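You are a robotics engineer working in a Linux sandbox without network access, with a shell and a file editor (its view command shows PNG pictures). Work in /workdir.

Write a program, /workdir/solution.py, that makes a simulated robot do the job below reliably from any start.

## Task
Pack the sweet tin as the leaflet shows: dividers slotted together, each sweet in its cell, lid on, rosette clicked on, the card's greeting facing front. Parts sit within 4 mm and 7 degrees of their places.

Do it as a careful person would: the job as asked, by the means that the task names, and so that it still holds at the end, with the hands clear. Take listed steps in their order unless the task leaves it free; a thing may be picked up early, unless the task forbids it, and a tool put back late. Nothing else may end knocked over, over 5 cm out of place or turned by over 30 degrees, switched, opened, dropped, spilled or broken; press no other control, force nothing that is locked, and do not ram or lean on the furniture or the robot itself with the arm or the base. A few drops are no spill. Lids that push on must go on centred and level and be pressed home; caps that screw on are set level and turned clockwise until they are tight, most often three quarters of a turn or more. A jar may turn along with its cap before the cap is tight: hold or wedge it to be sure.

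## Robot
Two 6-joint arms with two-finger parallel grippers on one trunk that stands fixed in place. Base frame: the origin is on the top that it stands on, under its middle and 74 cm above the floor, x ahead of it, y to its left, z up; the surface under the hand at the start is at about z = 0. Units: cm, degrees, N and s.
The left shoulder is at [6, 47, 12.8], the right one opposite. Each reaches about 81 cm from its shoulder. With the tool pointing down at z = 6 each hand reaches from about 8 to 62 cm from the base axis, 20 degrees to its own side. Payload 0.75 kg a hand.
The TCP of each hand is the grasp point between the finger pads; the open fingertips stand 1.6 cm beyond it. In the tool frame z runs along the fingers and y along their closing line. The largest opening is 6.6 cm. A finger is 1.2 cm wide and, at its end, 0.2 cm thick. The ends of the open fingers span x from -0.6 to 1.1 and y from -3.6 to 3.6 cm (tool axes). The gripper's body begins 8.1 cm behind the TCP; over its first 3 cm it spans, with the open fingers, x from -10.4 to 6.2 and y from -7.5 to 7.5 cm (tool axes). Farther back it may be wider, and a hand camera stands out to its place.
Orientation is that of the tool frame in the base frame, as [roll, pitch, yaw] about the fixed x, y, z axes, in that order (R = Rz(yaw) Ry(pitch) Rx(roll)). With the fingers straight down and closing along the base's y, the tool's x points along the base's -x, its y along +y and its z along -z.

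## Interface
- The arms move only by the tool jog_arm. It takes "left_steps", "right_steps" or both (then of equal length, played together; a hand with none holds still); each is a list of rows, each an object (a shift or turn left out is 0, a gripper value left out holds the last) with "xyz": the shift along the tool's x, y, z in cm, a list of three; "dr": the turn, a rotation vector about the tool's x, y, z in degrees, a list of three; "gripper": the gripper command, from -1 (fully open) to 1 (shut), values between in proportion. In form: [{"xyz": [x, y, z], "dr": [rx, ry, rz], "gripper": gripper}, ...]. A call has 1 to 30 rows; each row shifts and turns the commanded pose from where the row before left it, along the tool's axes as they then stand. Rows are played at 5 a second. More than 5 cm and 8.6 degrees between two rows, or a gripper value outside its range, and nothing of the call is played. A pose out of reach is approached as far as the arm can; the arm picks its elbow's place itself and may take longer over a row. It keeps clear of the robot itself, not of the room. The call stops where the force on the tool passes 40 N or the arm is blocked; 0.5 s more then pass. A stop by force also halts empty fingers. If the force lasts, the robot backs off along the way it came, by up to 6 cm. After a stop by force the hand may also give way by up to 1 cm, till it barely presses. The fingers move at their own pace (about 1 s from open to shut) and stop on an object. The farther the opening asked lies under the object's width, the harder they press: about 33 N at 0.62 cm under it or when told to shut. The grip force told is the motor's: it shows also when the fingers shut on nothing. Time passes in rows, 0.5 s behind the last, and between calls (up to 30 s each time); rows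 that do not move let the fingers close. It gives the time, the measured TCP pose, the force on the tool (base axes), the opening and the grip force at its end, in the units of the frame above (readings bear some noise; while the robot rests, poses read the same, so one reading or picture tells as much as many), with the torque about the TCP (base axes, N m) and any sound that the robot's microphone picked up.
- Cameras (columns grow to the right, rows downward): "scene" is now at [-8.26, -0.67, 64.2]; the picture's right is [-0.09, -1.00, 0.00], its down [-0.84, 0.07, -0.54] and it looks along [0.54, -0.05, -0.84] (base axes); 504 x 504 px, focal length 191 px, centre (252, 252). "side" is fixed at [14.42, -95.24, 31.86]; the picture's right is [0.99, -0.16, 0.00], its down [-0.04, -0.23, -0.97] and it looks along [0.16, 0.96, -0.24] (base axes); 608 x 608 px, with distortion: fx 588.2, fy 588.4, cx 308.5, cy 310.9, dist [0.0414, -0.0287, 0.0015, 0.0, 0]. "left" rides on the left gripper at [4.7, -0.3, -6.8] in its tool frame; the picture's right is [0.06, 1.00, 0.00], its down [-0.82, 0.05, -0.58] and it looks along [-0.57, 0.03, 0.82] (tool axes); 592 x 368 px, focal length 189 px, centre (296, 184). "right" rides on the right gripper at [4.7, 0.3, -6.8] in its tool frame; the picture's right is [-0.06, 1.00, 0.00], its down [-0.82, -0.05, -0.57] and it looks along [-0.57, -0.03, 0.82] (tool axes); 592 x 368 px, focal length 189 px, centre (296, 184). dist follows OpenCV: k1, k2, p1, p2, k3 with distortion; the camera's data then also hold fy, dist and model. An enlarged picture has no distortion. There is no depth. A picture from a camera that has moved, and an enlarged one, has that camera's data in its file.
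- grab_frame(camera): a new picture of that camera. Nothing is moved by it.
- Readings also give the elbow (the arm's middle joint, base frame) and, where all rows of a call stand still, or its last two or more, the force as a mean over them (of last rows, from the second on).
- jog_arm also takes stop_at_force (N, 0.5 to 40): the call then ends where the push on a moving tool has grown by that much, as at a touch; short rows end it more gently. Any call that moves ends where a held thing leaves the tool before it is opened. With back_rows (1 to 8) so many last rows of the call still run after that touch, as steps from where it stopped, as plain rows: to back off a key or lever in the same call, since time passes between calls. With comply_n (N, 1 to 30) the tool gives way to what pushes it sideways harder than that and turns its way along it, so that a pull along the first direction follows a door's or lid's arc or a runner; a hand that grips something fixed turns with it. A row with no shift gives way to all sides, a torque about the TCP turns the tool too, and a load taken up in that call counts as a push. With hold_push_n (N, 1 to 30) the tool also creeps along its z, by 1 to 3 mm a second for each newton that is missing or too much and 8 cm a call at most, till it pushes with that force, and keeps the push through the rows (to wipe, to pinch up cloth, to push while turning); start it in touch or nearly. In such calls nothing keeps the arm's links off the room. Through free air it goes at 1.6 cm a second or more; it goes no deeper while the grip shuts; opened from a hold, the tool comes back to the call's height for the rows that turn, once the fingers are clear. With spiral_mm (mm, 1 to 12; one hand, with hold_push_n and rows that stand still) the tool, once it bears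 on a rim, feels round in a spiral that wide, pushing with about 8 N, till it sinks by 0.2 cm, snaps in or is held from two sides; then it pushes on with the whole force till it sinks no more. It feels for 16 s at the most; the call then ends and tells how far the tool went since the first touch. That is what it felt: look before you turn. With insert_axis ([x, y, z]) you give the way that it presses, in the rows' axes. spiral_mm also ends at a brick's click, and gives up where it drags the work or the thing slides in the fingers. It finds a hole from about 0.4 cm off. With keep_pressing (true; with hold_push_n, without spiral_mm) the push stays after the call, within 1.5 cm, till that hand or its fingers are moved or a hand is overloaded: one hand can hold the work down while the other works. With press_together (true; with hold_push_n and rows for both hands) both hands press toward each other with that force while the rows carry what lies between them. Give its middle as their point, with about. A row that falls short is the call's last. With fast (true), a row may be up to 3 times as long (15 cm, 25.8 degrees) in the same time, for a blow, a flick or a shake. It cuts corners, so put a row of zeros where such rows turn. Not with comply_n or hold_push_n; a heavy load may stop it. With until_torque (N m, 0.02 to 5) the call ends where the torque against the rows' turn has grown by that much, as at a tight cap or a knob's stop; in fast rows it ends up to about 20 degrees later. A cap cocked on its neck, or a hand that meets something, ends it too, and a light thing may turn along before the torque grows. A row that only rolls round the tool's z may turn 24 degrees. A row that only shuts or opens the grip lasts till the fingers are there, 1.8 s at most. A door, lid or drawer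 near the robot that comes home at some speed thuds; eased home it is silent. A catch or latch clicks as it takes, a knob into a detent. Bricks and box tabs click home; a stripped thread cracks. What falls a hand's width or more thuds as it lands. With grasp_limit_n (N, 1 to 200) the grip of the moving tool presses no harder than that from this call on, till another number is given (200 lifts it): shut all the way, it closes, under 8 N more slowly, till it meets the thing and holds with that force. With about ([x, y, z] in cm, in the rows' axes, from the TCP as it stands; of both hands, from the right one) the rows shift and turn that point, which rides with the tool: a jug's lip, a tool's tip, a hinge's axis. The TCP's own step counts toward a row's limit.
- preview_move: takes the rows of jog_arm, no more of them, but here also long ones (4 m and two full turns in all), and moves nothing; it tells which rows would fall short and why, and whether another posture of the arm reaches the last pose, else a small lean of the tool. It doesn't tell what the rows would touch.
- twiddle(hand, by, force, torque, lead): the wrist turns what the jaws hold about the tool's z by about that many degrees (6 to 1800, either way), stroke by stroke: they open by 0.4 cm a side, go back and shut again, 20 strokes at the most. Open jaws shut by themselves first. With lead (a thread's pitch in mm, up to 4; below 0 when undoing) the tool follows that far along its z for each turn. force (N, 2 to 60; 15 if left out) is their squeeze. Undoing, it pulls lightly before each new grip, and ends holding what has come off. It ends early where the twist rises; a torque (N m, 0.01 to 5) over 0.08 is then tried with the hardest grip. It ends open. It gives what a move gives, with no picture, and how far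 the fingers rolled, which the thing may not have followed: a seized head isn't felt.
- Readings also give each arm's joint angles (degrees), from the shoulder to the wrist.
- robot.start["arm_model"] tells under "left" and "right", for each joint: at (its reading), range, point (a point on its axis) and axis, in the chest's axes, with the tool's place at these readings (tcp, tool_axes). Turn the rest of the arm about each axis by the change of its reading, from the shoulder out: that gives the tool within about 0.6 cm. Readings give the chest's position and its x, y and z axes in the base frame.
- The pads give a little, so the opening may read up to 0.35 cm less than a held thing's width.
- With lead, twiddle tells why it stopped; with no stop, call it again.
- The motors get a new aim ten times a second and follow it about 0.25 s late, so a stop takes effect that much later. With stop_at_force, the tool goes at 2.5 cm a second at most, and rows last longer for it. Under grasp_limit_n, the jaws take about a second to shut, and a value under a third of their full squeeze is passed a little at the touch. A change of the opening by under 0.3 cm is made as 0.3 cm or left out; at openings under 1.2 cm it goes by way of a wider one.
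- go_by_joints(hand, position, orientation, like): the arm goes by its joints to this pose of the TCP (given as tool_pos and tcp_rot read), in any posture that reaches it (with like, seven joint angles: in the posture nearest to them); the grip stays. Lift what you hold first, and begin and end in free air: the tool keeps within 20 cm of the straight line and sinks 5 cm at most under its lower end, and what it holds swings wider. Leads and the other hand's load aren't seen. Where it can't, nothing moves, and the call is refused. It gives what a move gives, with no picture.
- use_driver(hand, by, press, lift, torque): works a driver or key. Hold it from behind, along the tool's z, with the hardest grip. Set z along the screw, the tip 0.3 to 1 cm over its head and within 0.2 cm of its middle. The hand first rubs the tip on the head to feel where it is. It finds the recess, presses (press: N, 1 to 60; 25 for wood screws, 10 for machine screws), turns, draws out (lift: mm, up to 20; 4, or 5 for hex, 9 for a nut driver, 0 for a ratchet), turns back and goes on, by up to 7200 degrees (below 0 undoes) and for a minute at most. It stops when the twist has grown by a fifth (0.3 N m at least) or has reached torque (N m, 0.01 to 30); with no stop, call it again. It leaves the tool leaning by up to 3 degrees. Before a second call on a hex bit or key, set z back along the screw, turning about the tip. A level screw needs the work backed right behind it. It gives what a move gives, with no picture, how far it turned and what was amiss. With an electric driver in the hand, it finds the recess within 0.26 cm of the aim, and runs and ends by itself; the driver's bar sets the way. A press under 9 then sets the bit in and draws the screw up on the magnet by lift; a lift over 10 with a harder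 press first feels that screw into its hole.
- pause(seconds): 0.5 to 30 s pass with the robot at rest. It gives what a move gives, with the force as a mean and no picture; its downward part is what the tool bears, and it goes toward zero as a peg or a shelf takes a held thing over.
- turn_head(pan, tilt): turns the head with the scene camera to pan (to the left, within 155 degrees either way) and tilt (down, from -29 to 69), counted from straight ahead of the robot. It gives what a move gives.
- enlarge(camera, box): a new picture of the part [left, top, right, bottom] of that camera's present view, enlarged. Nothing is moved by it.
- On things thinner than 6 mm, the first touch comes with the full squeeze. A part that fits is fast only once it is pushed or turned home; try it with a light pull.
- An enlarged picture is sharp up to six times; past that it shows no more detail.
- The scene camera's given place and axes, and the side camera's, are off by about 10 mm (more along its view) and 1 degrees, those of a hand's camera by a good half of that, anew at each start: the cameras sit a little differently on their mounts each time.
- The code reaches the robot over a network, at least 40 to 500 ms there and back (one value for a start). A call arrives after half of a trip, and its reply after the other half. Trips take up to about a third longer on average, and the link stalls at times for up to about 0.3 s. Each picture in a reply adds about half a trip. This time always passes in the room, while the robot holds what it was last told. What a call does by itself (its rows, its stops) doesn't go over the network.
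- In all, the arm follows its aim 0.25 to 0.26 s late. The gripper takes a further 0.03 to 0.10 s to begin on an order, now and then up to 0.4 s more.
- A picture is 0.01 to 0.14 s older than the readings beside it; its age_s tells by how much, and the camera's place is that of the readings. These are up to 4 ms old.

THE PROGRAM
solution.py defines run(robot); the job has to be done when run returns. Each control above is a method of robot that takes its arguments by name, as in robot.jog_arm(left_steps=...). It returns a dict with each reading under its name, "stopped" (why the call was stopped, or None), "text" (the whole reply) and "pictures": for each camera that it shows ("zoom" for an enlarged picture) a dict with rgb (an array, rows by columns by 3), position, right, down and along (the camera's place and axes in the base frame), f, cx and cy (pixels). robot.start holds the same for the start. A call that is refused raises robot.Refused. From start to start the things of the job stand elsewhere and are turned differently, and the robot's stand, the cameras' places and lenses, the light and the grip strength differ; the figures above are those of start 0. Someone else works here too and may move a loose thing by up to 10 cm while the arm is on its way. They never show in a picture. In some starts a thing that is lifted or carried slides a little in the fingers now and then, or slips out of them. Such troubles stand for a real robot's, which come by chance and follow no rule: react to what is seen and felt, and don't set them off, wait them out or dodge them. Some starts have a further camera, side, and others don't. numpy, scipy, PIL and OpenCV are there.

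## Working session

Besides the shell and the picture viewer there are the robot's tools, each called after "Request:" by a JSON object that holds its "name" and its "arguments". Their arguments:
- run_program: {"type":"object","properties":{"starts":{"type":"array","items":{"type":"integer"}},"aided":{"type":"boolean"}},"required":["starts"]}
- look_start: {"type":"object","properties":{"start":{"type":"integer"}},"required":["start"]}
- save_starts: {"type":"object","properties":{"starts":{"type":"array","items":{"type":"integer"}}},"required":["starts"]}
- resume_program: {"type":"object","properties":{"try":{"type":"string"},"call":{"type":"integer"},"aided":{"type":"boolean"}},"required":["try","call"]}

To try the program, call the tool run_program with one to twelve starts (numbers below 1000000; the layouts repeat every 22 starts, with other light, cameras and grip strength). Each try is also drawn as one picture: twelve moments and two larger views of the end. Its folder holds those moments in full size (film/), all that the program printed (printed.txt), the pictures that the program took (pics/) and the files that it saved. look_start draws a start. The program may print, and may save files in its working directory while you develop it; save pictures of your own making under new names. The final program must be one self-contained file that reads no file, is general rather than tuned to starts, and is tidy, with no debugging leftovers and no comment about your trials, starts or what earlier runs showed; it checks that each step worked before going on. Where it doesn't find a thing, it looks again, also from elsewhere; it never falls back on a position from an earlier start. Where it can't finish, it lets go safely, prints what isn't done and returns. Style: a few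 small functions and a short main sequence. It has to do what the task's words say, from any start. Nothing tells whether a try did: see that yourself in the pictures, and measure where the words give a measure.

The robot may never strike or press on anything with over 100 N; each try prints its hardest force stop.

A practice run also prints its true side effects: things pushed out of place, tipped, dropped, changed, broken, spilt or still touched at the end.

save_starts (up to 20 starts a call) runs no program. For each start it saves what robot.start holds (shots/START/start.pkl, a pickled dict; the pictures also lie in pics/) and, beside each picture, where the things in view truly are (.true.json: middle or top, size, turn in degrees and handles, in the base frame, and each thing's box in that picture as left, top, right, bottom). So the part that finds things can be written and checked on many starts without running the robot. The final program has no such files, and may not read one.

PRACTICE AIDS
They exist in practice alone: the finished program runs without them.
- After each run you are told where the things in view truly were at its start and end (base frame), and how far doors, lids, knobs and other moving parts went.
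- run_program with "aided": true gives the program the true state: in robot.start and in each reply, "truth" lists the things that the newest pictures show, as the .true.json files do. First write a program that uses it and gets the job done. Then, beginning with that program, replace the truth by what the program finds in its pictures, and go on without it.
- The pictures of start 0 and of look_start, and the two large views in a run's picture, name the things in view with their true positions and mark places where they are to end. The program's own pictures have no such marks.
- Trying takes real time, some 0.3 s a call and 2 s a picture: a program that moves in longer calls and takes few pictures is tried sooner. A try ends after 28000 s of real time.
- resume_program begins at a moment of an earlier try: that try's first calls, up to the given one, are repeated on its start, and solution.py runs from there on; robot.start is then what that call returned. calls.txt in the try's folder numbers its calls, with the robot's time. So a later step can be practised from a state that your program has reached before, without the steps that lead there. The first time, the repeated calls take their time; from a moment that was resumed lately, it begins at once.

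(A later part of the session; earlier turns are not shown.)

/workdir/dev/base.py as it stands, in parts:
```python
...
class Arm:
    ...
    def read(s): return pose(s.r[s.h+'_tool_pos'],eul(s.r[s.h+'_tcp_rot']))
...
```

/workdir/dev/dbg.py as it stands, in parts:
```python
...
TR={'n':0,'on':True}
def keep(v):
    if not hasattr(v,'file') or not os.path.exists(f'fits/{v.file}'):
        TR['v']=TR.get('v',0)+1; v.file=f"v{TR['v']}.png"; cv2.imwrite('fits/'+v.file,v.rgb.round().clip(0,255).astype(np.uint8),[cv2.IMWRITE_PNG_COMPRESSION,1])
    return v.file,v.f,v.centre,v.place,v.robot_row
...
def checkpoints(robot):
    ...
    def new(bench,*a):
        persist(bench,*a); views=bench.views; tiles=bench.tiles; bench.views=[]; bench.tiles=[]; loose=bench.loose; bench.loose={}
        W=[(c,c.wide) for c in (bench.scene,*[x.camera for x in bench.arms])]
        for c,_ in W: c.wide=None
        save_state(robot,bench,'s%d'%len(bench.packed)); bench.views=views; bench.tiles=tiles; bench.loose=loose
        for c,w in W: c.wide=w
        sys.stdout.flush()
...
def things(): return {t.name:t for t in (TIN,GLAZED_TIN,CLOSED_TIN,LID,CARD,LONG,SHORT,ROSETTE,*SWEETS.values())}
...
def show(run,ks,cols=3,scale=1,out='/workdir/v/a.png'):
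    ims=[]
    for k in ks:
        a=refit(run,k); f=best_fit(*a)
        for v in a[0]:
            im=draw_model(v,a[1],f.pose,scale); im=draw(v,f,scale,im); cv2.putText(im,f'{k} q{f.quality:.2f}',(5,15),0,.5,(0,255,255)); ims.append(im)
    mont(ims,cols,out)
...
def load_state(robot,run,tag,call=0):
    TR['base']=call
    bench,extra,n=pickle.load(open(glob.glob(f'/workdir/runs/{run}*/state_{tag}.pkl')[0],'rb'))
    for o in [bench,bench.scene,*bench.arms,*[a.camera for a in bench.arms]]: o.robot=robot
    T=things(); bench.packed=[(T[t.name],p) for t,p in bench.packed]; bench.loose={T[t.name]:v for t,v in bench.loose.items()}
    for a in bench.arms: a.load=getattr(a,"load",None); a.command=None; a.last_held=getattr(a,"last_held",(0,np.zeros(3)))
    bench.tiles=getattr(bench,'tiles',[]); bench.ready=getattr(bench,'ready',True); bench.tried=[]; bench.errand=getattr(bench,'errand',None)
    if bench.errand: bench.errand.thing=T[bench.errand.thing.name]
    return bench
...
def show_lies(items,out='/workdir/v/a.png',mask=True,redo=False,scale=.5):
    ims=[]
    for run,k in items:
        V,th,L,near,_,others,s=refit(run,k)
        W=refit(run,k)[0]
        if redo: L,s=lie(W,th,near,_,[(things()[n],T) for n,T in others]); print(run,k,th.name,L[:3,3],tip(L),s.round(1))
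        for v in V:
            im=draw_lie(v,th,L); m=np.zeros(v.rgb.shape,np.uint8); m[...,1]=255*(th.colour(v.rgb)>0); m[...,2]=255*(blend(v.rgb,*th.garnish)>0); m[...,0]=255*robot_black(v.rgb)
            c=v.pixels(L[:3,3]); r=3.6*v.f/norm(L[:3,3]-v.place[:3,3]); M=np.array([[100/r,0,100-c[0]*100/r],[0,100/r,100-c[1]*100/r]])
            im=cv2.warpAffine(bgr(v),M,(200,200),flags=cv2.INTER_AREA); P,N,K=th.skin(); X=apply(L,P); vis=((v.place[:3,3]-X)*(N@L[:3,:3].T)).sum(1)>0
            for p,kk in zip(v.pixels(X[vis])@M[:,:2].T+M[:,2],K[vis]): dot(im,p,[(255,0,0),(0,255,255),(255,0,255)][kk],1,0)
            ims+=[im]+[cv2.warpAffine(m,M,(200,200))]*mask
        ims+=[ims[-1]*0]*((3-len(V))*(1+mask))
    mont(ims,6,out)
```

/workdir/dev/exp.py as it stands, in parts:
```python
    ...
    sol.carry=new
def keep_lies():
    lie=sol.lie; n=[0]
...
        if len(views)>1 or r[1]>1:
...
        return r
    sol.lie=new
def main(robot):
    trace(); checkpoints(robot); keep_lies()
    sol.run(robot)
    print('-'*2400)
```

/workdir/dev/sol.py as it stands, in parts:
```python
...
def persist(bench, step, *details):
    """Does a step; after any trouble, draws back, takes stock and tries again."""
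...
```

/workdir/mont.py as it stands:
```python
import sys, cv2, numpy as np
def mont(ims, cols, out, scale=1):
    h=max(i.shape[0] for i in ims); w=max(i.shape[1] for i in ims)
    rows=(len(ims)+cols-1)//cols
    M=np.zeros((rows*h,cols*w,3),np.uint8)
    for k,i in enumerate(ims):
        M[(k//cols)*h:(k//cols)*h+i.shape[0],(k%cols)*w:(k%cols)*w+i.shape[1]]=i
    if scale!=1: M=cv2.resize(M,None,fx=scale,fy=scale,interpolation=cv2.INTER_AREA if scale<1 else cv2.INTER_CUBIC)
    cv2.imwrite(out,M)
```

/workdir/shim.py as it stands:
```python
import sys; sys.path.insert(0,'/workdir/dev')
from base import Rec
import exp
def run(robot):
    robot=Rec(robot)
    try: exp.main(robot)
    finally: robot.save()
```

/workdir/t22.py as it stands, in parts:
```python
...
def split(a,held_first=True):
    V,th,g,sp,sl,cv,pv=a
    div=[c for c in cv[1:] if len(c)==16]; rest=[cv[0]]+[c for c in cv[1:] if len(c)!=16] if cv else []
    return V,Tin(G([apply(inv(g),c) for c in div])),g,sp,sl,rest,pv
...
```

```bash
cd /workdir && python - <<'E'
import re
s=open('dev/exp.py').read()
a=s.index('def keep_lies():'); b=s.index('def main(robot):')
s=s[:a]+'''def keep_lies():
    lie=sol.lie; n=[0]
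    def new(views,sweet,near,floor,things):
        os.makedirs('fits',exist_ok=True); K=[keep(v) for v in views]; r=lie(views,sweet,near,floor,things)
        if len(views)>1 or r[1]>1:
            TR['n']+=1; pickle.dump((K,sweet.name,r[0],near,floor,[(t.name,T) for t,T in things],r[1]),open(f"fits/{TR['n']}.pkl",'wb')); print(f"  #{TR['n']} lie {len(views)} {r[1]:.1f}")
        return r
    sol.lie=new
'''+s[b:]
open('dev/exp.py','w').write(s)
s=open('dev/dbg.py').read()
s=s.replace("if redo: L,s=lie(W,th,near,others);","if redo: L,s=lie(W,th,near,_,[(things()[n],T) for n,T in others]);")
s=s.replace("bench.ready=getattr(bench,'ready',True);","bench.tiles=getattr(bench,'tiles',[]); bench.ready=getattr(bench,'ready',True);")
s=s.replace("persist(bench,*a); views=bench.views; bench.views=[];","persist(bench,*a); views=bench.views; tiles=bench.tiles; bench.views=[]; bench.tiles=[];")
s=s.replace("bench.views=views; bench.loose=loose","bench.views=views; bench.tiles=tiles; bench.loose=loose")
open('dev/dbg.py','w').write(s)
E
cp solution.py shim.py
cat > final.py <<'E'
import glob,re
src=''.join(open(f).read() for f in sorted(glob.glob('/workdir/src/*.py')))
src='\n'.join(l for l in src.split('\n') if not l.rstrip().endswith('#D')).rstrip()+'\n'
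open('/workdir/solution.py','w').write(src)
print(len(src.split('\n')),'lines')
E
python build.py && python final.py && python -m pyflakes solution.py; python -c "import solution"; tail -20 solution.py; cp shim.py solution.py; cat dev/base.py; cat ev.sh scan.py
```

```text
1586 lines
    raise Trouble(trouble)


def pack(bench, steps):
    for thing, place in remaining(bench, steps):
        persist(bench, install, thing, place)


def run(robot):
    bench = Bench(robot)
    try:
        persist(bench, get_ready)
        pack(bench, FILLING)
        persist(bench, recheck)
        pack(bench, STEPS)
    except Trouble as trouble:
        print('Not done, as %s: %s' % (trouble, ', '.join(thing.name for thing, _ in remaining(bench))))
    for step in (put_back, draw_back, draw_back):
        with suppress(Trouble, robot.Refused):
            step(bench)
import numpy as np, cv2, pickle
from scipy.spatial.transform import Rotation as Rot
def pose(p=(0,0,0), R=None):
    T=np.eye(4); T[:3,3]=p
    if R is not None: T[:3,:3]=R
    return T
def rotv(v): return Rot.from_rotvec(v).as_matrix()
def eul(e): return Rot.from_euler('xyz',e,degrees=True).as_matrix()
def down(yaw=0): return eul([180,0,180+yaw])
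inv=np.linalg.inv
def vec(T): return np.r_[T[:3,3],Rot.from_matrix(T[:3,:3]).as_rotvec(degrees=True)]
class Kin:
    def __init__(s,start,h):
        m=start['arm_model'][h]; k=[0,1,3,4,5,6]; s.k=k
        c=np.array(start['chest position'])
        s.q0=np.radians(m['at'])[k]; s.pt=np.array(m['point'])[k]+c
        s.ax=np.array(m['axis'])[k]; s.ax/=np.linalg.norm(s.ax,axis=1)[:,None]
        s.T0=pose(np.array(m['tcp'])+c,Rot.from_matrix(np.array(m['tool_axes']).T).as_matrix())
    def fk(s,q):
        T=np.eye(4); A=[];P=[]
        for a,p,d in zip(s.ax,s.pt,q-s.q0):
            A.append(T[:3,:3]@a); P.append(T[:3,:3]@p+T[:3,3])
            R=rotv(a*d); T=T@pose(p-R@p,R)
        T=T@s.T0; A=np.array(A); P=np.array(P)
        return T,np.vstack([np.cross(A,T[:3,3]-P).T,A.T])
    def ik(s,T,q):
        q=np.array(q,float)
        for _ in range(30):
            F,J=s.fk(q)
            e=np.r_[T[:3,3]-F[:3,3],Rot.from_matrix(T[:3,:3]@F[:3,:3].T).as_rotvec()]
            d=np.linalg.solve(J.T@J+1e-6*np.eye(6),J.T@e); q+=d*min(1,0.3/(abs(d).max()+1e-12))
            if abs(d).max()<1e-7: break
        return q
class Rec:
    def __init__(s,robot): s.r=robot; s.start=robot.start; s.Refused=robot.Refused; s.log=[('start',{},robot.start,{})]; s.note={}
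    def __getattr__(s,n):
        def f(**k):
            r=getattr(s.r,n)(**k); s.log.append((n,k,{a:b for a,b in r.items() if a!='pictures'},dict(s.note))); return r
        return f
    def save(s): pickle.dump(s.log,open('log.pkl','wb'))
class Arm:
    def __init__(s,robot,h):
        s.robot=robot; s.h=h; s.kin=Kin(robot.start,h); s.r=robot.start; s.cmd=s.read()
    def read(s): return pose(s.r[s.h+'_tool_pos'],eul(s.r[s.h+'_tcp_rot']))
    def go(s,T):
        s.robot.note[s.h]=T.copy()
        s.r=s.robot.go_by_joints(hand=s.h,position=T[:3,3].tolist(),orientation=Rot.from_matrix(T[:3,:3]).as_euler('xyz',degrees=True).tolist()); s.cmd=T.copy()
    def jog(s,T,step=2.0,still=0,**kw):
        d=vec(inv(s.cmd)@T); n=int(max(1,np.ceil(np.linalg.norm(d[:3])/step),np.ceil(np.linalg.norm(d[3:])/8)))
        rows=[];A=s.cmd
        for i in range(1,n+1):
            B=s.cmd@pose(d[:3]*i/n,rotv(np.radians(d[3:])*i/n)); v=vec(inv(A)@B); A=B
            rows.append({'xyz':v[:3].tolist(),'dr':v[3:].tolist()})
        s.robot.note[s.h]=T.copy()
        s.r=s.robot.jog_arm(**{s.h+'_steps':rows+[{}]*still},**kw); s.cmd=T.copy()
        if s.r['stopped']: print('STOP',s.r['stopped'])
    def grip(s,g,**kw):
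        s.r=s.robot.jog_arm(**{s.h+'_steps':[{'gripper':g}]},**kw)
    def show(s,tag=''):
        r=s.r;h=s.h
        print(tag,r['time'],r[h+'_tool_pos'],r[h+'_tcp_rot'],r[h+'_ft_force'],r[h+'_grip_width'],r[h+'_finger_force'],r['stopped'],[l for l in r['text'].split('\n') if not l.startswith(('left','right','time','chest','head'))])
def proj(p, X):
    d=np.asarray(X,float)-p['position']; z=d@p['along']
    return np.stack([p['cx']+p['f']*(d@p['right'])/z, p['cy']+p['f']*(d@p['down'])/z],-1)
def zoom(robot,cam,p,X,w):
    u,v=proj(p,X); H,W=p['rgb'].shape[:2]; h=w*H/W
    u=min(max(u,w/2),W-w/2); v=min(max(v,h/2),H-h/2)
    return robot.enlarge(camera=cam,box=[int(u-w/2),int(v-h/2),int(u-w/2)+int(w),int(v-h/2)+int(h)])['pictures']['zoom']
def gravity(kin,q):
    T=np.eye(4); A=[];P=[]
    for a,p,d in zip(kin.ax,kin.pt,q-kin.q0):
        A.append(T[:3,:3]@a); P.append(T[:3,:3]@p+T[:3,3]); R=rotv(a*d); T=T@pose(p-R@p,R)
    T=T@kin.T0
    masses=[(1,0.8,0.3*P[1]+0.7*P[2]),(2,0.73,0.4*P[2]+0.6*P[4]),(4,0.12,0.5*(P[4]+P[5])),(5,0.6,T[:3,:3]@[-0.7,0,-9.5]+T[:3,3])]
    return np.array([sum(-0.098*m*np.cross(A[j],c-P[j])[2] for k,m,c in masses if k>=j) for j in range(6)])
for d in runs/$1_start*; do echo == $d; grep -h 'INJECT\|^stray\|^stand up\|^took stray\|TROUBLE\|^STATE\|lie 3\|^Not done\|Error' $d/printed.txt | grep -v 'injected drop' | sed 's/ call.*//; s/STATE //; s/TROUBLE/!/; s/the left arm fell short: //; s/; the commanded.*//; s/(left hand): //; s/carrot barfi/R/; s/besan laddoo/Y/; s/pista peda/G/; s/coconut laddoo/W/; s/ lie 3.*//; s/INJECT drop/DROP/; s/^took stray \([0-9.]*\).*/took \1/; s/^\(stray.*\) \[.*\] \(.*\)$/\1 \2/; s/  */ /g' | cut -c1-100 | uniq | tr '\n' '|' | cut -c1-${2:-1500}; echo; done
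import re,glob,numpy as np,sys
for f in sorted(glob.glob(f'runs/{sys.argv[1]}*/printed.txt')):
    L=open(f).read().split('\n'); out=[]; last=None; st=''
    for i,l in enumerate(L):
        if l.startswith('STATE'): st=l.split()[1]
        if l.startswith('stage'):
            m=re.search(r'#(\d+) (.*) q([\d.]+).* d \[(.*)\]',L[i-1])
            if m and 'tin' not in m[2]:
                d=np.array(m[4].split(),float)
                if abs(d[:3]).max()>.14 and 'divider' not in m[2] or abs(d[2])>.15: out.append(f' {st}  slide? {m[1]} {m[2]} q{m[3]} {l[:7]} {d}')
        if l.startswith('TROUBLE') and l!=last: out.append(f' {st} {l[8:90]} | {L[i-1].strip()[:70]}')
        if l.startswith('TROUBLE'): last=l
        if l.startswith('inspect'):
            d=np.array(re.findall(r'\[([^\]]*)\]',l)[-1].split(),float)
            if np.hypot(*d[:2])>.24 or abs(d[2])>.25 or np.abs(d[3:]).max()>2: out.append(f' {st} {l}')
    print(f,sum(l.startswith('took') for l in L),st); print('\n'.join(out))
python3.13: No module named pyflakes
```

Request:
{"name": "run_program", "arguments": {"starts": [71,79,84,91]}}

```text
start 71: the program ran to its end; ended at 1546 s after 1113 calls; force stops 0; side effects: none; picture: runs/040_start71/film.png
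truly, at the start (base frame, cm): sweet tin middle [39.9, -3.4, 2.3], turned -92.0 degrees; long divider middle [47.8, 25.5, 1.6], turned -90.0 degrees; long divider middle [51.3, 25.5, 1.6], turned -90.0 degrees; short divider middle [25.3, -28.0, 1.6], turned -90.0 degrees; short divider middle [28.7, -28.0, 1.6], turned -90.0 degrees; short divider middle [32.1, -28.0, 1.6], turned -90.0 degrees; carrot barfi middle [33.3, 27.0, 2.1], turned 114.0 degrees; pista peda middle [26.8, 22.0, 2.1], turned 4.0 degrees; coconut laddoo middle [26.8, 15.0, 2.1], turned 98.0 degrees; carrot barfi middle [15.3, 36.1, 1.7], turned 120.0 degrees; besan laddoo middle [11.5, 23.2, 1.7], turned 24.0 degrees; carrot barfi middle [40.8, 36.0, 2.1], turned 51.0 degrees; besan laddoo middle [32.7, 34.7, 2.1], turned 122.0 degrees; pista peda middle [27.1, 27.9, 2.1], turned -83.0 degrees; coconut laddoo middle [33.8, 15.0, 2.1], turned 4.0 degrees; besan laddoo middle [40.8, 29.0, 2.1], turned 98.0 degrees
truly, at the end (base frame, cm): sweet tin middle [17.1, -2.6, 2.3], turned -93.0 degrees; long divider middle [19.9, -2.8, 1.8], turned -93.0 degrees; long divider middle [14.4, -2.5, 1.8], turned -93.0 degrees; short divider middle [17.5, 2.9, 1.8], turned 177.0 degrees; short divider middle [16.9, -8.1, 1.8], turned 177.0 degrees; short divider middle [17.2, -2.7, 1.8], turned 177.0 degrees; carrot barfi middle [22.2, -11.2, 2.3], turned -84.0 degrees; pista peda middle [22.9, -0.1, 2.3], turned 52.0 degrees; coconut laddoo middle [12.1, 6.0, 2.3], turned 111.0 degrees; carrot barfi middle [17.3, 0.1, 2.3], turned 120.0 degrees; besan laddoo middle [17.5, 5.7, 2.3], turned 37.0 degrees; carrot barfi middle [23.0, 5.3, 2.3], turned -71.0 degrees; besan laddoo middle [11.8, 0.5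, 2.3], turned 120.0 degrees; pista peda middle [11.6, -5.2, 2.3], turned -69.0 degrees; coconut laddoo middle [22.5, -5.7, 2.3], turned 16.0 degrees; besan laddoo middle [17.0, -5.3, 2.3], turned 80.0 degrees
nspect card 0.95 [0.69 0.75] [-0.07 -0.04  0.07  0.42  0.01  0.27]
STATE s20 call 1112 time 1541.3
---------------------------------------------------------------------------------------------------------------------------------------------------------------------------------------------------------------------------------------------------------------------------------------------------------------------------------------------------------------------------------------------------------------------------------------------------------------------------------------------------------------------------------------------------------------------------------------------------------------------------------------------------------------------------------------------------------------------------------------------------------------------------------------------------------------------------------------------------------------------------------------------------------------------------------------------------------------------------------------------------------------------------------------------------------------------------------------------------------------------------------------------------------------------------------------------------------------------------------------------------------------------------------------------------------------------------------------------------------------------------------------------------------------------------------------------------------------------------------------------------------------------------------------------------------------------------------------------------------------------------------------------------------------------------------------------------------------------------------------------------------------------------------------------------------------------------------------------------------------------------------------------------------------------------------------------------------------------------------------------------------------------------------------------------------------------------------------------------------------------------------------------------------------------------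---------------------------------------------------------------------------------------------------------------------------------------------------------------------------------------------------------------------------------------------------------------------------------------------------------------------

start 79: the program ran to its end; ended at 1942 s after 1335 calls; force stops 0; side effects: sw lid is still touched; picture: runs/040_start79/film.png
truly, at the start (base frame, cm): sweet tin middle [43.0, 5.7, 2.3], turned -92.0 degrees; long divider middle [47.8, 35.5, 1.6], turned -90.0 degrees; long divider middle [51.3, 35.5, 1.6], turned -90.0 degrees; short divider middle [25.3, -18.0, 1.6], turned -90.0 degrees; short divider middle [28.7, -18.0, 1.6], turned -90.0 degrees; short divider middle [32.1, -18.0, 1.6], turned -90.0 degrees; carrot barfi middle [14.9, 32.0, 1.7], turned 157.0 degrees; pista peda middle [26.8, 32.0, 2.1], turned 4.0 degrees; coconut laddoo middle [26.8, 25.0, 2.1], turned 98.0 degrees; carrot barfi middle [18.9, 50.2, 1.7], turned 128.0 degrees; besan laddoo middle [26.8, 39.0, 2.1], turned -43.0 degrees; carrot barfi middle [40.8, 46.0, 2.1], turned 51.0 degrees; besan laddoo middle [33.3, 44.9, 2.1], turned -155.0 degrees; pista peda middle [33.8, 32.0, 2.1], turned -121.0 degrees; coconut laddoo middle [33.8, 25.0, 2.1], turned 4.0 degrees; besan laddoo middle [40.8, 39.0, 2.1], turned 98.0 degrees
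truly, at the end (base frame, cm): sweet tin middle [14.3, 24.8, 2.3], turned -55.0 degrees; long divider middle [16.6, 26.5, 1.8], turned -55.0 degrees; long divider middle [12.1, 23.2, 1.8], turned -55.0 degrees; short divider middle [11.2, 29.4, 1.8], turned -145.0 degrees; short divider middle [17.5, 20.4, 1.8], turned -145.0 degrees; short divider middle [14.3, 24.9, 1.8], turned -144.0 degrees; carrot barfi middle [13.9, 34.8, 2.3], turned 118.0 degrees; pista peda middle [11.4, 19.4, 2.3], turned 39.0 degrees; coconut laddoo middle [20.4, 25.8, 2.3], turned 44.0 degrees; carrot barfi middle [12.7, 27.1, 2.3], turned 104.0 degrees; besan laddoo middle [8.2, 24.0, 2.3], turned -7.0 degrees; carrot barfi middle [23.6, 21.3, 2.3], turned -137.0 degrees; besan laddoo middle [15.9, 22.5, 2.3], turned -159.0 degrees; pista peda middle [17.2, 30.3, 2.3], turned -55.0 degrees; coconut laddoo middle [14.5, 15.0, 2.3], turned 130.0 degrees; besan laddoo middle [9.5, 31.6, 2.3], turned 89.0 degrees
hand cannot reach [19.7 27.3 12.8]
Not done, as the right hand cannot reach [19.7 27.3 12.8]: card
-------------------------------------------------------------------------------------------------------------------------------------------------------------------------------------------------------------------------------------------------------------------------------------------------------------------------------------------------------------------------------------------------------------------------------------------------------------------------------------------------------------------------------------------------------------------------------------------------------------------------------------------------------------------------------------------------------------------------------------------------------------------------------------------------------------------------------------------------------------------------------------------------------------------------------------------------------------------------------------------------------------------------------------------------------------------------------------------------------------------------------------------------------------------------------------------------------------------------------------------------------------------------------------------------------------------------------------------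-----------------------------------------------------------------------------------------------------------------------------------------------------------------------------------------------------------------------------------------------------------------------------------------------------------------------------------------------------------------------------------------------------------------------------------------------------------------------------------------------------------------------------------------------------------------------------------------------------------------------------------------------------------------------------------------------------------------------------------------------------------------------------------------------------------------------------------------------------------------------------------------------------------------------------------------------------------------------------------------------------------------------------------------------------------------------------------------------------------------------------------------------------

start 84: the program ran to its end; ended at 1290 s after 989 calls; force stops 0; side effects: none; picture: runs/040_start84/film.png
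truly, at the start (base frame, cm): sweet tin middle [42.4, 1.3, 2.3], turned -90.0 degrees; long divider middle [38.5, 39.8, 1.6], turned 0.0 degrees; long divider middle [38.5, 43.3, 1.6], turned 0.0 degrees; short divider middle [25.3, -23.0, 1.6], turned -90.0 degrees; short divider middle [28.7, -23.0, 1.6], turned -90.0 degrees; short divider middle [32.1, -23.0, 1.6], turned -90.0 degrees; carrot barfi middle [11.6, 32.8, 1.7], turned 25.0 degrees; pista peda middle [19.3, 40.1, 1.7], turned -85.0 degrees; coconut laddoo middle [49.0, 18.8, 2.1], turned -172.0 degrees; carrot barfi middle [28.0, 25.8, 2.1], turned -78.0 degrees; besan laddoo middle [19.3, 24.2, 1.7], turned -109.0 degrees; carrot barfi middle [28.0, 32.8, 2.1], turned 141.0 degrees; besan laddoo middle [35.3, 21.3, 2.1], turned 52.0 degrees; pista peda middle [42.0, 25.8, 2.1], turned -31.0 degrees; coconut laddoo middle [49.0, 25.8, 2.1], turned 94.0 degrees; besan laddoo middle [35.0, 32.8, 2.1], turned -172.0 degrees
truly, at the end (base frame, cm): sweet tin middle [19.8, 0.8, 2.3], turned -89.0 degrees; long divider middle [17.0, 0.8, 1.8], turned -89.0 degrees; long divider middle [22.5, 0.9, 1.8], turned -89.0 degrees; short divider middle [19.6, 6.3, 1.8], turned -179.0 degrees; short divider middle [19.9, -4.6, 1.8], turned -179.0 degrees; short divider middle [19.8, 0.8, 1.8], turned -179.0 degrees; carrot barfi middle [19.8, 3.7, 2.3], turned 56.0 degrees; pista peda middle [14.2, -2.1, 2.3], turned -85.0 degrees; coconut laddoo middle [14.4, -7.6, 2.3], turned -172.0 degrees; carrot barfi middle [24.9, 9.2, 2.3], turned -167.0 degrees; besan laddoo middle [19.5, 9.1, 2.3], turned -108.0 degrees; carrot barfi middle [25.4, -7.3, 2.3], turned -53.0 degrees; besan laddoo middle [19.8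, -1.9, 2.3], turned 53.0 degrees; pista peda middle [25.3, 3.6, 2.3], turned 0.0 degrees; coconut laddoo middle [25.4, -1.8, 2.3], turned 125.0 degrees; besan laddoo middle [14.2, 3.5, 2.3], turned -172.0 degrees
inspect card 0.81 [0.7  0.52] [ 0.21  0.1   0.3  -0.88  1.67  1.49]
STATE s20 call 988 time 1285.5
-----------------------------------------------------------------------------------------------------------------------------------------------------------------------------------------------------------------------------------------------------------------------------------------------------------------------------------------------------------------------------------------------------------------------------------------------------------------------------------------------------------------------------------------------------------------------------------------------------------------------------------------------------------------------------------------------------------------------------------------------------------------------------------------------------------------------------------------------------------------------------------------------------------------------------------------------------------------------------------------------------------------------------------------------------------------------------------------------------------------------------------------------------------------------------------------------------------------------------------------------------------------------------------------------------------------------------------------------------------------------------------------------------------------------------------------------------------------------------------------------------------------------------------------------------------------------------------------------------------------------------------------------------------------------------------------------------------------------------------------------------------------------------------------------------------------------------------------------------------------------------------------------------------------------------------------------------------------------------------------------------------------------------------------------------------------------------------------------------------------------------------------------------------------------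-------------------------------------------------------------------------------------------------------------------------------------------------------------------------------------------------------------------------------------------------------------------------------------------------------------------------

start 91: the program ran to its end; ended at 1277 s after 964 calls; force stops 0; side effects: none; picture: runs/040_start91/film.png
truly, at the start (base frame, cm): sweet tin middle [40.2, 1.3, 2.3], turned 3.0 degrees; long divider middle [47.8, 30.5, 1.6], turned -90.0 degrees; long divider middle [51.3, 30.5, 1.6], turned -90.0 degrees; short divider middle [25.3, -23.0, 1.6], turned -90.0 degrees; short divider middle [28.7, -23.0, 1.6], turned -90.0 degrees; short divider middle [32.1, -23.0, 1.6], turned -90.0 degrees; carrot barfi middle [33.7, 39.1, 2.1], turned 152.0 degrees; pista peda middle [18.9, 41.8, 1.7], turned -71.0 degrees; coconut laddoo middle [26.8, 20.0, 2.1], turned 98.0 degrees; carrot barfi middle [12.7, 32.5, 1.7], turned -79.0 degrees; besan laddoo middle [19.0, 35.2, 1.7], turned 119.0 degrees; carrot barfi middle [40.8, 41.0, 2.1], turned 51.0 degrees; besan laddoo middle [32.8, 25.6, 2.1], turned 0.0 degrees; pista peda middle [16.8, 25.3, 1.7], turned 147.0 degrees; coconut laddoo middle [33.8, 20.0, 2.1], turned 4.0 degrees; besan laddoo middle [40.8, 34.0, 2.1], turned 98.0 degrees
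truly, at the end (base frame, cm): sweet tin middle [22.3, 2.4, 2.3], turned 1.0 degrees; long divider middle [22.2, 5.1, 1.8], turned 1.0 degrees; long divider middle [22.3, -0.4, 1.8], turned 1.0 degrees; short divider middle [16.8, 2.3, 1.8], turned -89.0 degrees; short divider middle [27.7, 2.4, 1.8], turned -89.0 degrees; short divider middle [22.2, 2.3, 1.8], turned -89.0 degrees; carrot barfi middle [13.9, 7.7, 2.3], turned 124.0 degrees; pista peda middle [25.1, -3.2, 2.3], turned -145.0 degrees; coconut laddoo middle [30.6, -3.0, 2.3], turned -66.0 degrees; carrot barfi middle [19.6, 2.4, 2.3], turned -48.0 degrees; besan laddoo middle [19.6, -3.1, 2.3], turned 78.0 degrees; carrot barfi middle [30.5, 8.0, 2.3], turned -67.0 degrees; besan laddoo middle [25.0, 2.5, 2.3], turned 0.0 degrees; pista peda middle [30.5, 2.6, 2.3], turned -152.0 degrees; coconut laddoo middle [14.1, -3.2, 2.3], turned 96.0 degrees; besan laddoo middle [14.0, 2.3, 2.3], turned 84.0 degrees

inspect card 1.1 [0.87 0.78] [ 0.03  0.02  0.04  0.07  0.13 -0.13]
STATE s20 call 963 time 1271.8
--------------------------------------------------------------------------------------------------------------------------------------------------------------------------------------------------------------------------------------------------------------------------------------------------------------------------------------------------------------------------------------------------------------------------------------------------------------------------------------------------------------------------------------------------------------------------------------------------------------------------------------------------------------------------------------------------------------------------------------------------------------------------------------------------------------------------------------------------------------------------------------------------------------------------------------------------------------------------------------------------------------------------------------------------------------------------------------------------------------------------------------------------------------------------------------------------------------------------------------------------------------------------------------------------------------------------------------------------------------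----------------------------------------------------------------------------------------------------------------------------------------------------------------------------------------------------------------------------------------------------------------------------------------------------------------------------------------------------------------------------------------------------------------------------------------------------------------------------------------------------------------------------------------------------------------------------------------------------------------------------------------------------------------------------------------------------------------------------------------------------------------------------------------------------------------------------------------------------------------------------------------------------------------------------------------------------------------------------------------------------------------------------------------------------------------------------------------------------------------------------------
```

```bash
cd /workdir && bash ev.sh 040 2500; python scan.py 040; grep -n 'STATE s19' -A70 runs/040_start79/printed.txt | cut -c1-220
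```

```text
== runs/040_start71
s0|s1|s2|s3|s4|s5|s6|s7|s8|s9|s10|s11|s12|s13|s14|s15|s16|! stopped in row 7 the held thing left the tool| #323|stray W 3 [41.77 15.81 2.88] 41.0 7.9|stand up 0.41 [-11.77 11.77 89.44] [0.03 0. 0. ] 4.7 7.0 [12. 18. 1.75]|took 3.65| #361|stray W 3 [11.82 18.37 2.31] 62.0 7.6|stand up 0.58 [-36.43 9.76 146.12] [-0.01 0.03 0. ] 4.7 4.0 [18. 15. 1.75]|took 3.65| #398|stray W 3 [18.18 15.46 1.96] 89.0 8.0|stand up 1.13 [-36.43 9.76 146.12] [-0.01 0.02 0. ] 4.7 26.0 [12. 18. 1.75]|took 3.61|s17|s18|s19|s20|

== runs/040_start79
s0|s1|s2|s3|s4|s5| #154|stray R 3 [14.99 1.5 2.05] 149.0 1.4| #155|stray R 3 [26.15 6.92 2.05] 143.0 1.5| #156|stray R 3 [14.74 -6.32 2.26] 125.0 1.8| #166| #167| #168| #169| #170| #171| #182| #183|stray R 3 [26.94 1.02 2.07] 109.0 2.5| #184|stray R 3 [20.09 -6.22 2.05] 129.0 2.2| #185|stray R 3 [13.92 11.74 2.06] 163.0 1.5|s6|s7|s8|s9|s10|s11|s12|s13|s14|! stopped in row 7 the held thing left the tool| #385|stray W 3 [28.96 24.88 2.64] 58.0 7.7|stand up 0.5 [ 4.58 -34.8 14.53] [-0.01 -0.02 0. ] 4.7 6.0 [36. 9. 1.75]|took 3.94| #422|stray W 3 [25.59 0.99 2.05] 93.0 5.4|stand up 3.0 [-12. -0. 0.] [0. 0.03 1.21] 4.1 57.0 [33. 3. 1.75]|! the fingers did not close on the tumbled W| #480|stray W 3 [25.61 1.14 2.05] 101.0 5.5|stand up 3.58 [-12. -0. 0.] [ 0. -0.06 1.19] 4.1 69.0 [33. 3. 1.75]|! the fingers did not close on the tumbled W| #538|stray W 3 [35.67 9.43 1.92] 98.0 9.2|stand up 1.58 [ 18.3 -31.7 58.05] [-0.02 -0.01 0. ] 4.7 35.0 [33. 3. 1.75]|took 3.62|s15|s16|s17|s18|s19|! the tin is not where it was|! the right hand cannot reach [19.7 27.3 12.8]|Not done, as the right hand cannot reach [19.7 27.3 12.8]: card|

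== runs/040_start84
s0|s1|s2|s3|s4|s5|s6|s7|s8|s9|s10|s11|s12|! the G is not where it was|s13|s14|s15|s16|s17|s18|s19|s20|

== runs/040_start91
s0|s1|s2|s3|s4|s5|s6|s7|s8|s9|s10|s11|s12|s13|s14|! the W is not where it was|s15|s16|s17|! the tin is not where it was|s18|s19|s20|

runs/040_start71/printed.txt 25 s20
 s11  slide? 217 pista peda q0.99 stage 1 [ 0.01  0.   -0.15 -0.    0.    0.  ]
 s16 the left arm fell short: stopped in row 7 (left hand): the held thing left the too | took coconut laddoo 3.51 [ 0.02 -0.11  0.17 -0.18  0.14  0.05]
 s19  slide? 509 card q0.61 stage 0 [ 0.38  0.02  0.02 -0.01  0.05  0.25]
 s19  slide? 513 card q0.76 stage 1 [-0.17  0.   -0.03  0.03 -0.11  0.02]
runs/040_start79/printed.txt 24 s19
 s6 inspect carrot barfi 0.92 [0.97 0.87] [ 0.    0.03  0.32  0.   -0.    0.  ]
 s9  slide? 280 besan laddoo q0.81 stage 0 [-0.01  0.03 -0.21 -0.   -0.   -0.  ]
 s14 the left arm fell short: stopped in row 7 (left hand): the held thing left the too | took coconut laddoo 3.48 [-0.04 -0.05  0.09  0.17  0.11 -0.42]
 s14 the fingers did not close on the tumbled coconut laddoo | stand up 3.0 [-12.  -0.   0.] [0.   0.03 1.21] 4.1 57.0 [33.    3.    
 s18  slide? 637 rosette q0.74 stage 0 [-0.04 -0.03  0.15  0.   -0.   -0.  ]
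 s19 the tin is not where it was | #671 closed tin q0.00 w0.00 n183 d [ 0.75  0.32 -0.03 -0.05  0.01 -0.4
 s19 the right hand cannot reach [19.7 27.3 12.8] | tin [ 14.29  24.2    0.     0.     0.   -53.98] berth [ 20.   -3.6   0
runs/040_start84/printed.txt 21 s20
 s12 the pista peda is not where it was | #207 pista peda q0.00 w0.00 n194 d [ 0.  0.  0. -0. -0. -0.]
 s19 inspect card 0.81 [0.7  0.52] [ 0.21  0.1   0.3  -0.88  1.67  1.49]
runs/040_start91/printed.txt 22 s20
 s9  slide? 186 besan laddoo q0.81 stage 0 [-0.01 -0.01 -0.22 -0.   -0.   -0.  ]
 s14 the coconut laddoo is not where it was | #229 coconut laddoo q0.07 w0.05 n211 d [ 0.71  1.81  0.1  -0.    0.   
 s17 the tin is not where it was | #316 tin under the lid q0.92 w0.20 n142 d [ 0.02  0.55  0.08 -0.55 -0.
 s17 inspect lid 1.0 [0.95 0.94] [ 0.1   0.81  0.55 -4.05  0.26  0.07]
 s19  slide? 388 card q0.59 stage 1 [-0.47 -0.02 -0.    0.01 -0.   -0.05]
628:STATE s19 call 1220 time 1824.8
629-  #648 scene card q1.09 n127 [ 26.4  -33.97   0.43  90.16]
630-  #649 scene card q1.09 n127 [ 26.42 -33.98   0.41 -89.87]
631-  #652 scene card q0.54 n77 [56.05 13.9   0.32 90.42]
632-  #653 scene card q0.58 n76 [56.1  13.92  0.28 90.34]
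633-  #654 scene card q0.56 n145 [29.14  4.15  0.01 91.62]
634-  #655 scene card q0.60 n141 [ 29.31   4.78  -0.32 -89.02]
635-  #660 scene card q0.72 n75 [56.75 -8.52  0.36 91.  ]
636-  #661 scene card q0.72 n75 [56.84 -8.53  0.27 90.99]
637-  #664 scene card q0.56 n120 [55.93 22.36  0.4  90.49]
638-  #665 scene card q0.54 n121 [55.92 22.41  0.41 90.59]
639-plan card right 7.9 [ 26.42 -33.98   0.41  -0.     0.   -89.87] [ 26.18   3.49   4.8    0.     0.   -89.73] [   0.    -15.69 -179.32]
640-  #668 card q1.00 w0.66 n228 d [ 0.04 -0.15  0.13  0.    0.    0.23]
641-  #669 card q1.04 w0.50 n267 d [ 0.07 -0.02 -0.02  0.    0.   -0.29]
642-  #670 card q1.11 w0.77 n274 d [-0.08  0.06  0.    0.   -0.    0.29]
643-took card 0.07 [ 0.06  0.15  0.1  -0.3  -0.19 -0.05]
644-  #671 closed tin q0.00 w0.00 n183 d [ 0.75  0.32 -0.03 -0.05  0.01 -0.42]
645-TROUBLE the tin is not where it was
646-  #672 closed tin q0.97 w0.91 n357 d [ 0.11  0.19  0.17 -0.34  0.39  0.02]
647-tin [ 14.29  24.2    0.     0.     0.   -53.98] berth [ 20.   -3.6   0.    0.    0.  -90. ]
648-TROUBLE the right hand cannot reach [19.7 27.3 12.8]
649-  #673 closed tin q0.97 w0.91 n358 d [ 0.11  0.2  -0.01 -0.    0.02  0.01]
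650-tin [ 14.3   24.2    0.     0.     0.   -53.99] berth [ 20.  -3.   0.   0.   0. -90.]
651-TROUBLE the right hand cannot reach [19.7 27.3 12.8]
652-  #674 closed tin q0.97 w0.91 n359 d [ 0.12  0.19  0.   -0.01  0.03  0.03]
653-tin [ 14.3   24.19   0.     0.     0.   -53.97] berth [ 20.   -2.2   0.    0.    0.  -90. ]
654-TROUBLE the right hand cannot reach [19.7 27.3 12.8]
655-  #675 closed tin q0.98 w0.91 n360 d [ 0.12  0.19 -0.    0.01 -0.01  0.01]
656-tin [ 14.3   24.19   0.     0.     0.   -53.99] berth [ 20.   -3.2   0.    0.    0.  -90. ]
657-TROUBLE the right hand cannot reach [19.7 27.3 12.8]
658-  #676 closed tin q0.98 w0.91 n356 d [ 0.12  0.19  0.   -0.01 -0.01  0.01]
659-tin [ 14.3   24.19   0.     0.     0.   -53.99] berth [ 20.  -3.   0.   0.   0. -90.]
660-TROUBLE the right hand cannot reach [19.7 27.3 12.8]
661-  #677 closed tin q0.98 w0.92 n358 d [ 0.13  0.18  0.01 -0.01 -0.02 -0.01]
662-tin [ 14.3   24.18   0.     0.     0.   -54.01] berth [ 20.  -3.   0.   0.   0. -90.]
663-TROUBLE the right hand cannot reach [19.7 27.3 12.8]
664-  #678 closed tin q0.98 w0.91 n355 d [ 0.13  0.19 -0.01  0.    0.03 -0.  ]
665-tin [ 14.3   24.18   0.     0.     0.   -54.  ] berth [ 20.   -3.2   0.    0.    0.  -90. ]
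666-TROUBLE the right hand cannot reach [19.7 27.3 12.8]
667-Not done, as the right hand cannot reach [19.7 27.3 12.8]: card
668-------------------------------------------------------------------------------------------------------------------------------------------------------------------------------------------------------------------------
```

View /workdir/runs/040_start79/film.png

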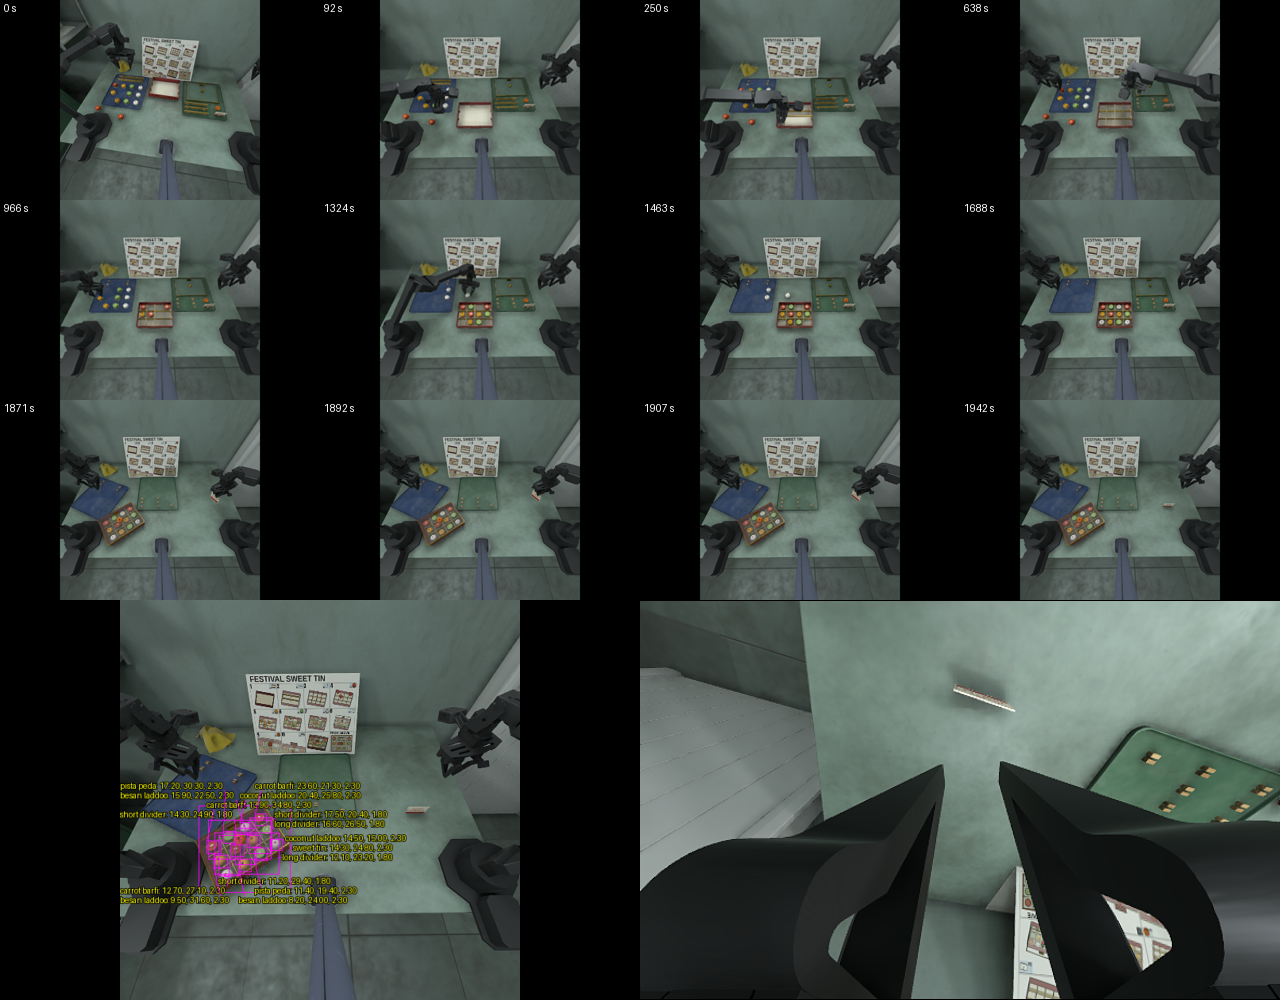

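```bash
cd /workdir && cat calls.py; python calls.py 040_start79 1228 1275 | cut -c1-220; ls runs/040_start79/film
```

```text
import sys; sys.path.insert(0,'/workdir/dev')
from dbg import *
log=load(sys.argv[1])
for i in range(int(sys.argv[2]),int(sys.argv[3])):
    k,a,r,_=log[i]
    if k in('jog_arm','go_by_joints') and isinstance(r,dict):
        s='left' if ('left_steps' in a or a.get('hand')=='left') else 'right'
        print(i,k[:2],s[0],len(a.get(s+'_steps',[])),r[s+'_tool_pos'],r[s+'_tcp_rot'],r[s+'_ft_force'],r[s+'_grip_width'],r[s+'_joint angles'],(r['stopped'] or '')[:30],[l[:150] for l in r['text'].split('\n') if 'reach' in l])
1229 jo r 2 [27.59, -35.06, 22.21] [-179.8, 2.5, -158.2] [-0.6, 1.3, -0.3] 1.44 [29.4, -22.9, 0.0, 114.0, -0.5, 86.4, 7.6]  []
1232 jo r 17 [25.91, -33.37, 9.78] [-168.2, 0.7, -87.9] [1.6, 4.2, -0.2] 1.44 [40.0, -22.9, 0.0, 139.5, -8.4, 53.9, -47.7]  []
1235 jo r 6 [25.67, -33.4, 7.52] [-168.1, 0.6, -87.6] [1.0, -0.1, -2.0] 1.44 [40.3, -20.6, 0.0, 142.7, -9.1, 48.5, -46.7]  []
1236 jo r 5 [25.6, -33.47, 7.38] [-168.4, 0.5, -87.4] [-0.8, -0.1, -1.3] 1.44 [40.2, -20.5, 0.0, 142.8, -8.9, 48.5, -47.0]  []
1239 jo r 10 [25.61, -33.48, 5.12] [-168.5, 0.6, -87.6] [1.5, 2.0, -3.0] 1.44 [40.1, -17.2, 0.0, 145.3, -9.7, 42.8, -45.7]  []
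1242 jo r 2 [25.55, -33.47, 5.09] [-168.7, 0.7, -87.3] [2.7, 2.0, -0.2] 0.07 [40.0, -17.2, 0.0, 145.3, -9.3, 42.8, -46.3]  []
1243 jo r 9 [25.43, -33.58, 6.99] [-168.9, 0.5, -86.9] [-0.5, 0.2, -7.2] 0.07 [39.9, -20.2, 0.0, 143.3, -8.4, 47.9, -48.0]  []
1244 jo r 10 [25.33, -33.81, 14.1] [-169.2, 0.1, -86.9] [-1.0, -1.7, -4.2] 0.19 [39.7, -27.4, 0.0, 133.8, -7.0, 65.0, -50.9]  []
1245 jo r 29 [25.66, 4.18, 12.77] [-178.7, 1.3, -88.1] [0.8, 1.1, -0.2] 0.05 [69.3, 41.3, 0.0, 46.2, -0.8, 90.8, -22.7]  []
1248 jo r 30 [27.73, -34.92, 12.2] [-179.6, 2.6, -157.9] [-0.2, 0.6, -0.2] 0.05 [29.7, -18.6, 0.0, 130.1, -0.7, 66.1, 7.8]  []
1259 jo r 8 [27.75, -34.94, 14.42] [-179.7, 3.3, -158.0] [0.0, 1.4, 0.4] 0.05 [29.5, -20.6, 0.0, 127.3, -0.7, 70.2, 7.7]  []
1270 jo r 8 [27.69, -35.02, 16.69] [-179.8, 4.0, -158.0] [-1.9, -1.8, 0.6] 0.05 [29.5, -22.5, 0.0, 124.4, -0.8, 74.2, 7.7]  []
1271 jo r 8 [27.69, -34.95, 12.01] [-179.6, 2.0, -158.0] [1.0, 0.1, -0.1] 0.05 [29.5, -18.1, 0.0, 130.0, -0.7, 66.3, 7.8]  []
00_0s.png
01_92s.png
02_250s.png
03_638s.png
04_966s.png
05_1324s.png
06_1463s.png
07_1688s.png
08_1871s.png
09_1892s.png
10_1907s.png
11_1942s.png
```

```bash
cd /workdir/dev && python - <<'E'
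from dbg import *
show('040_start79',[668,670,671],cols=3)
E
```

```text
(no output)
```

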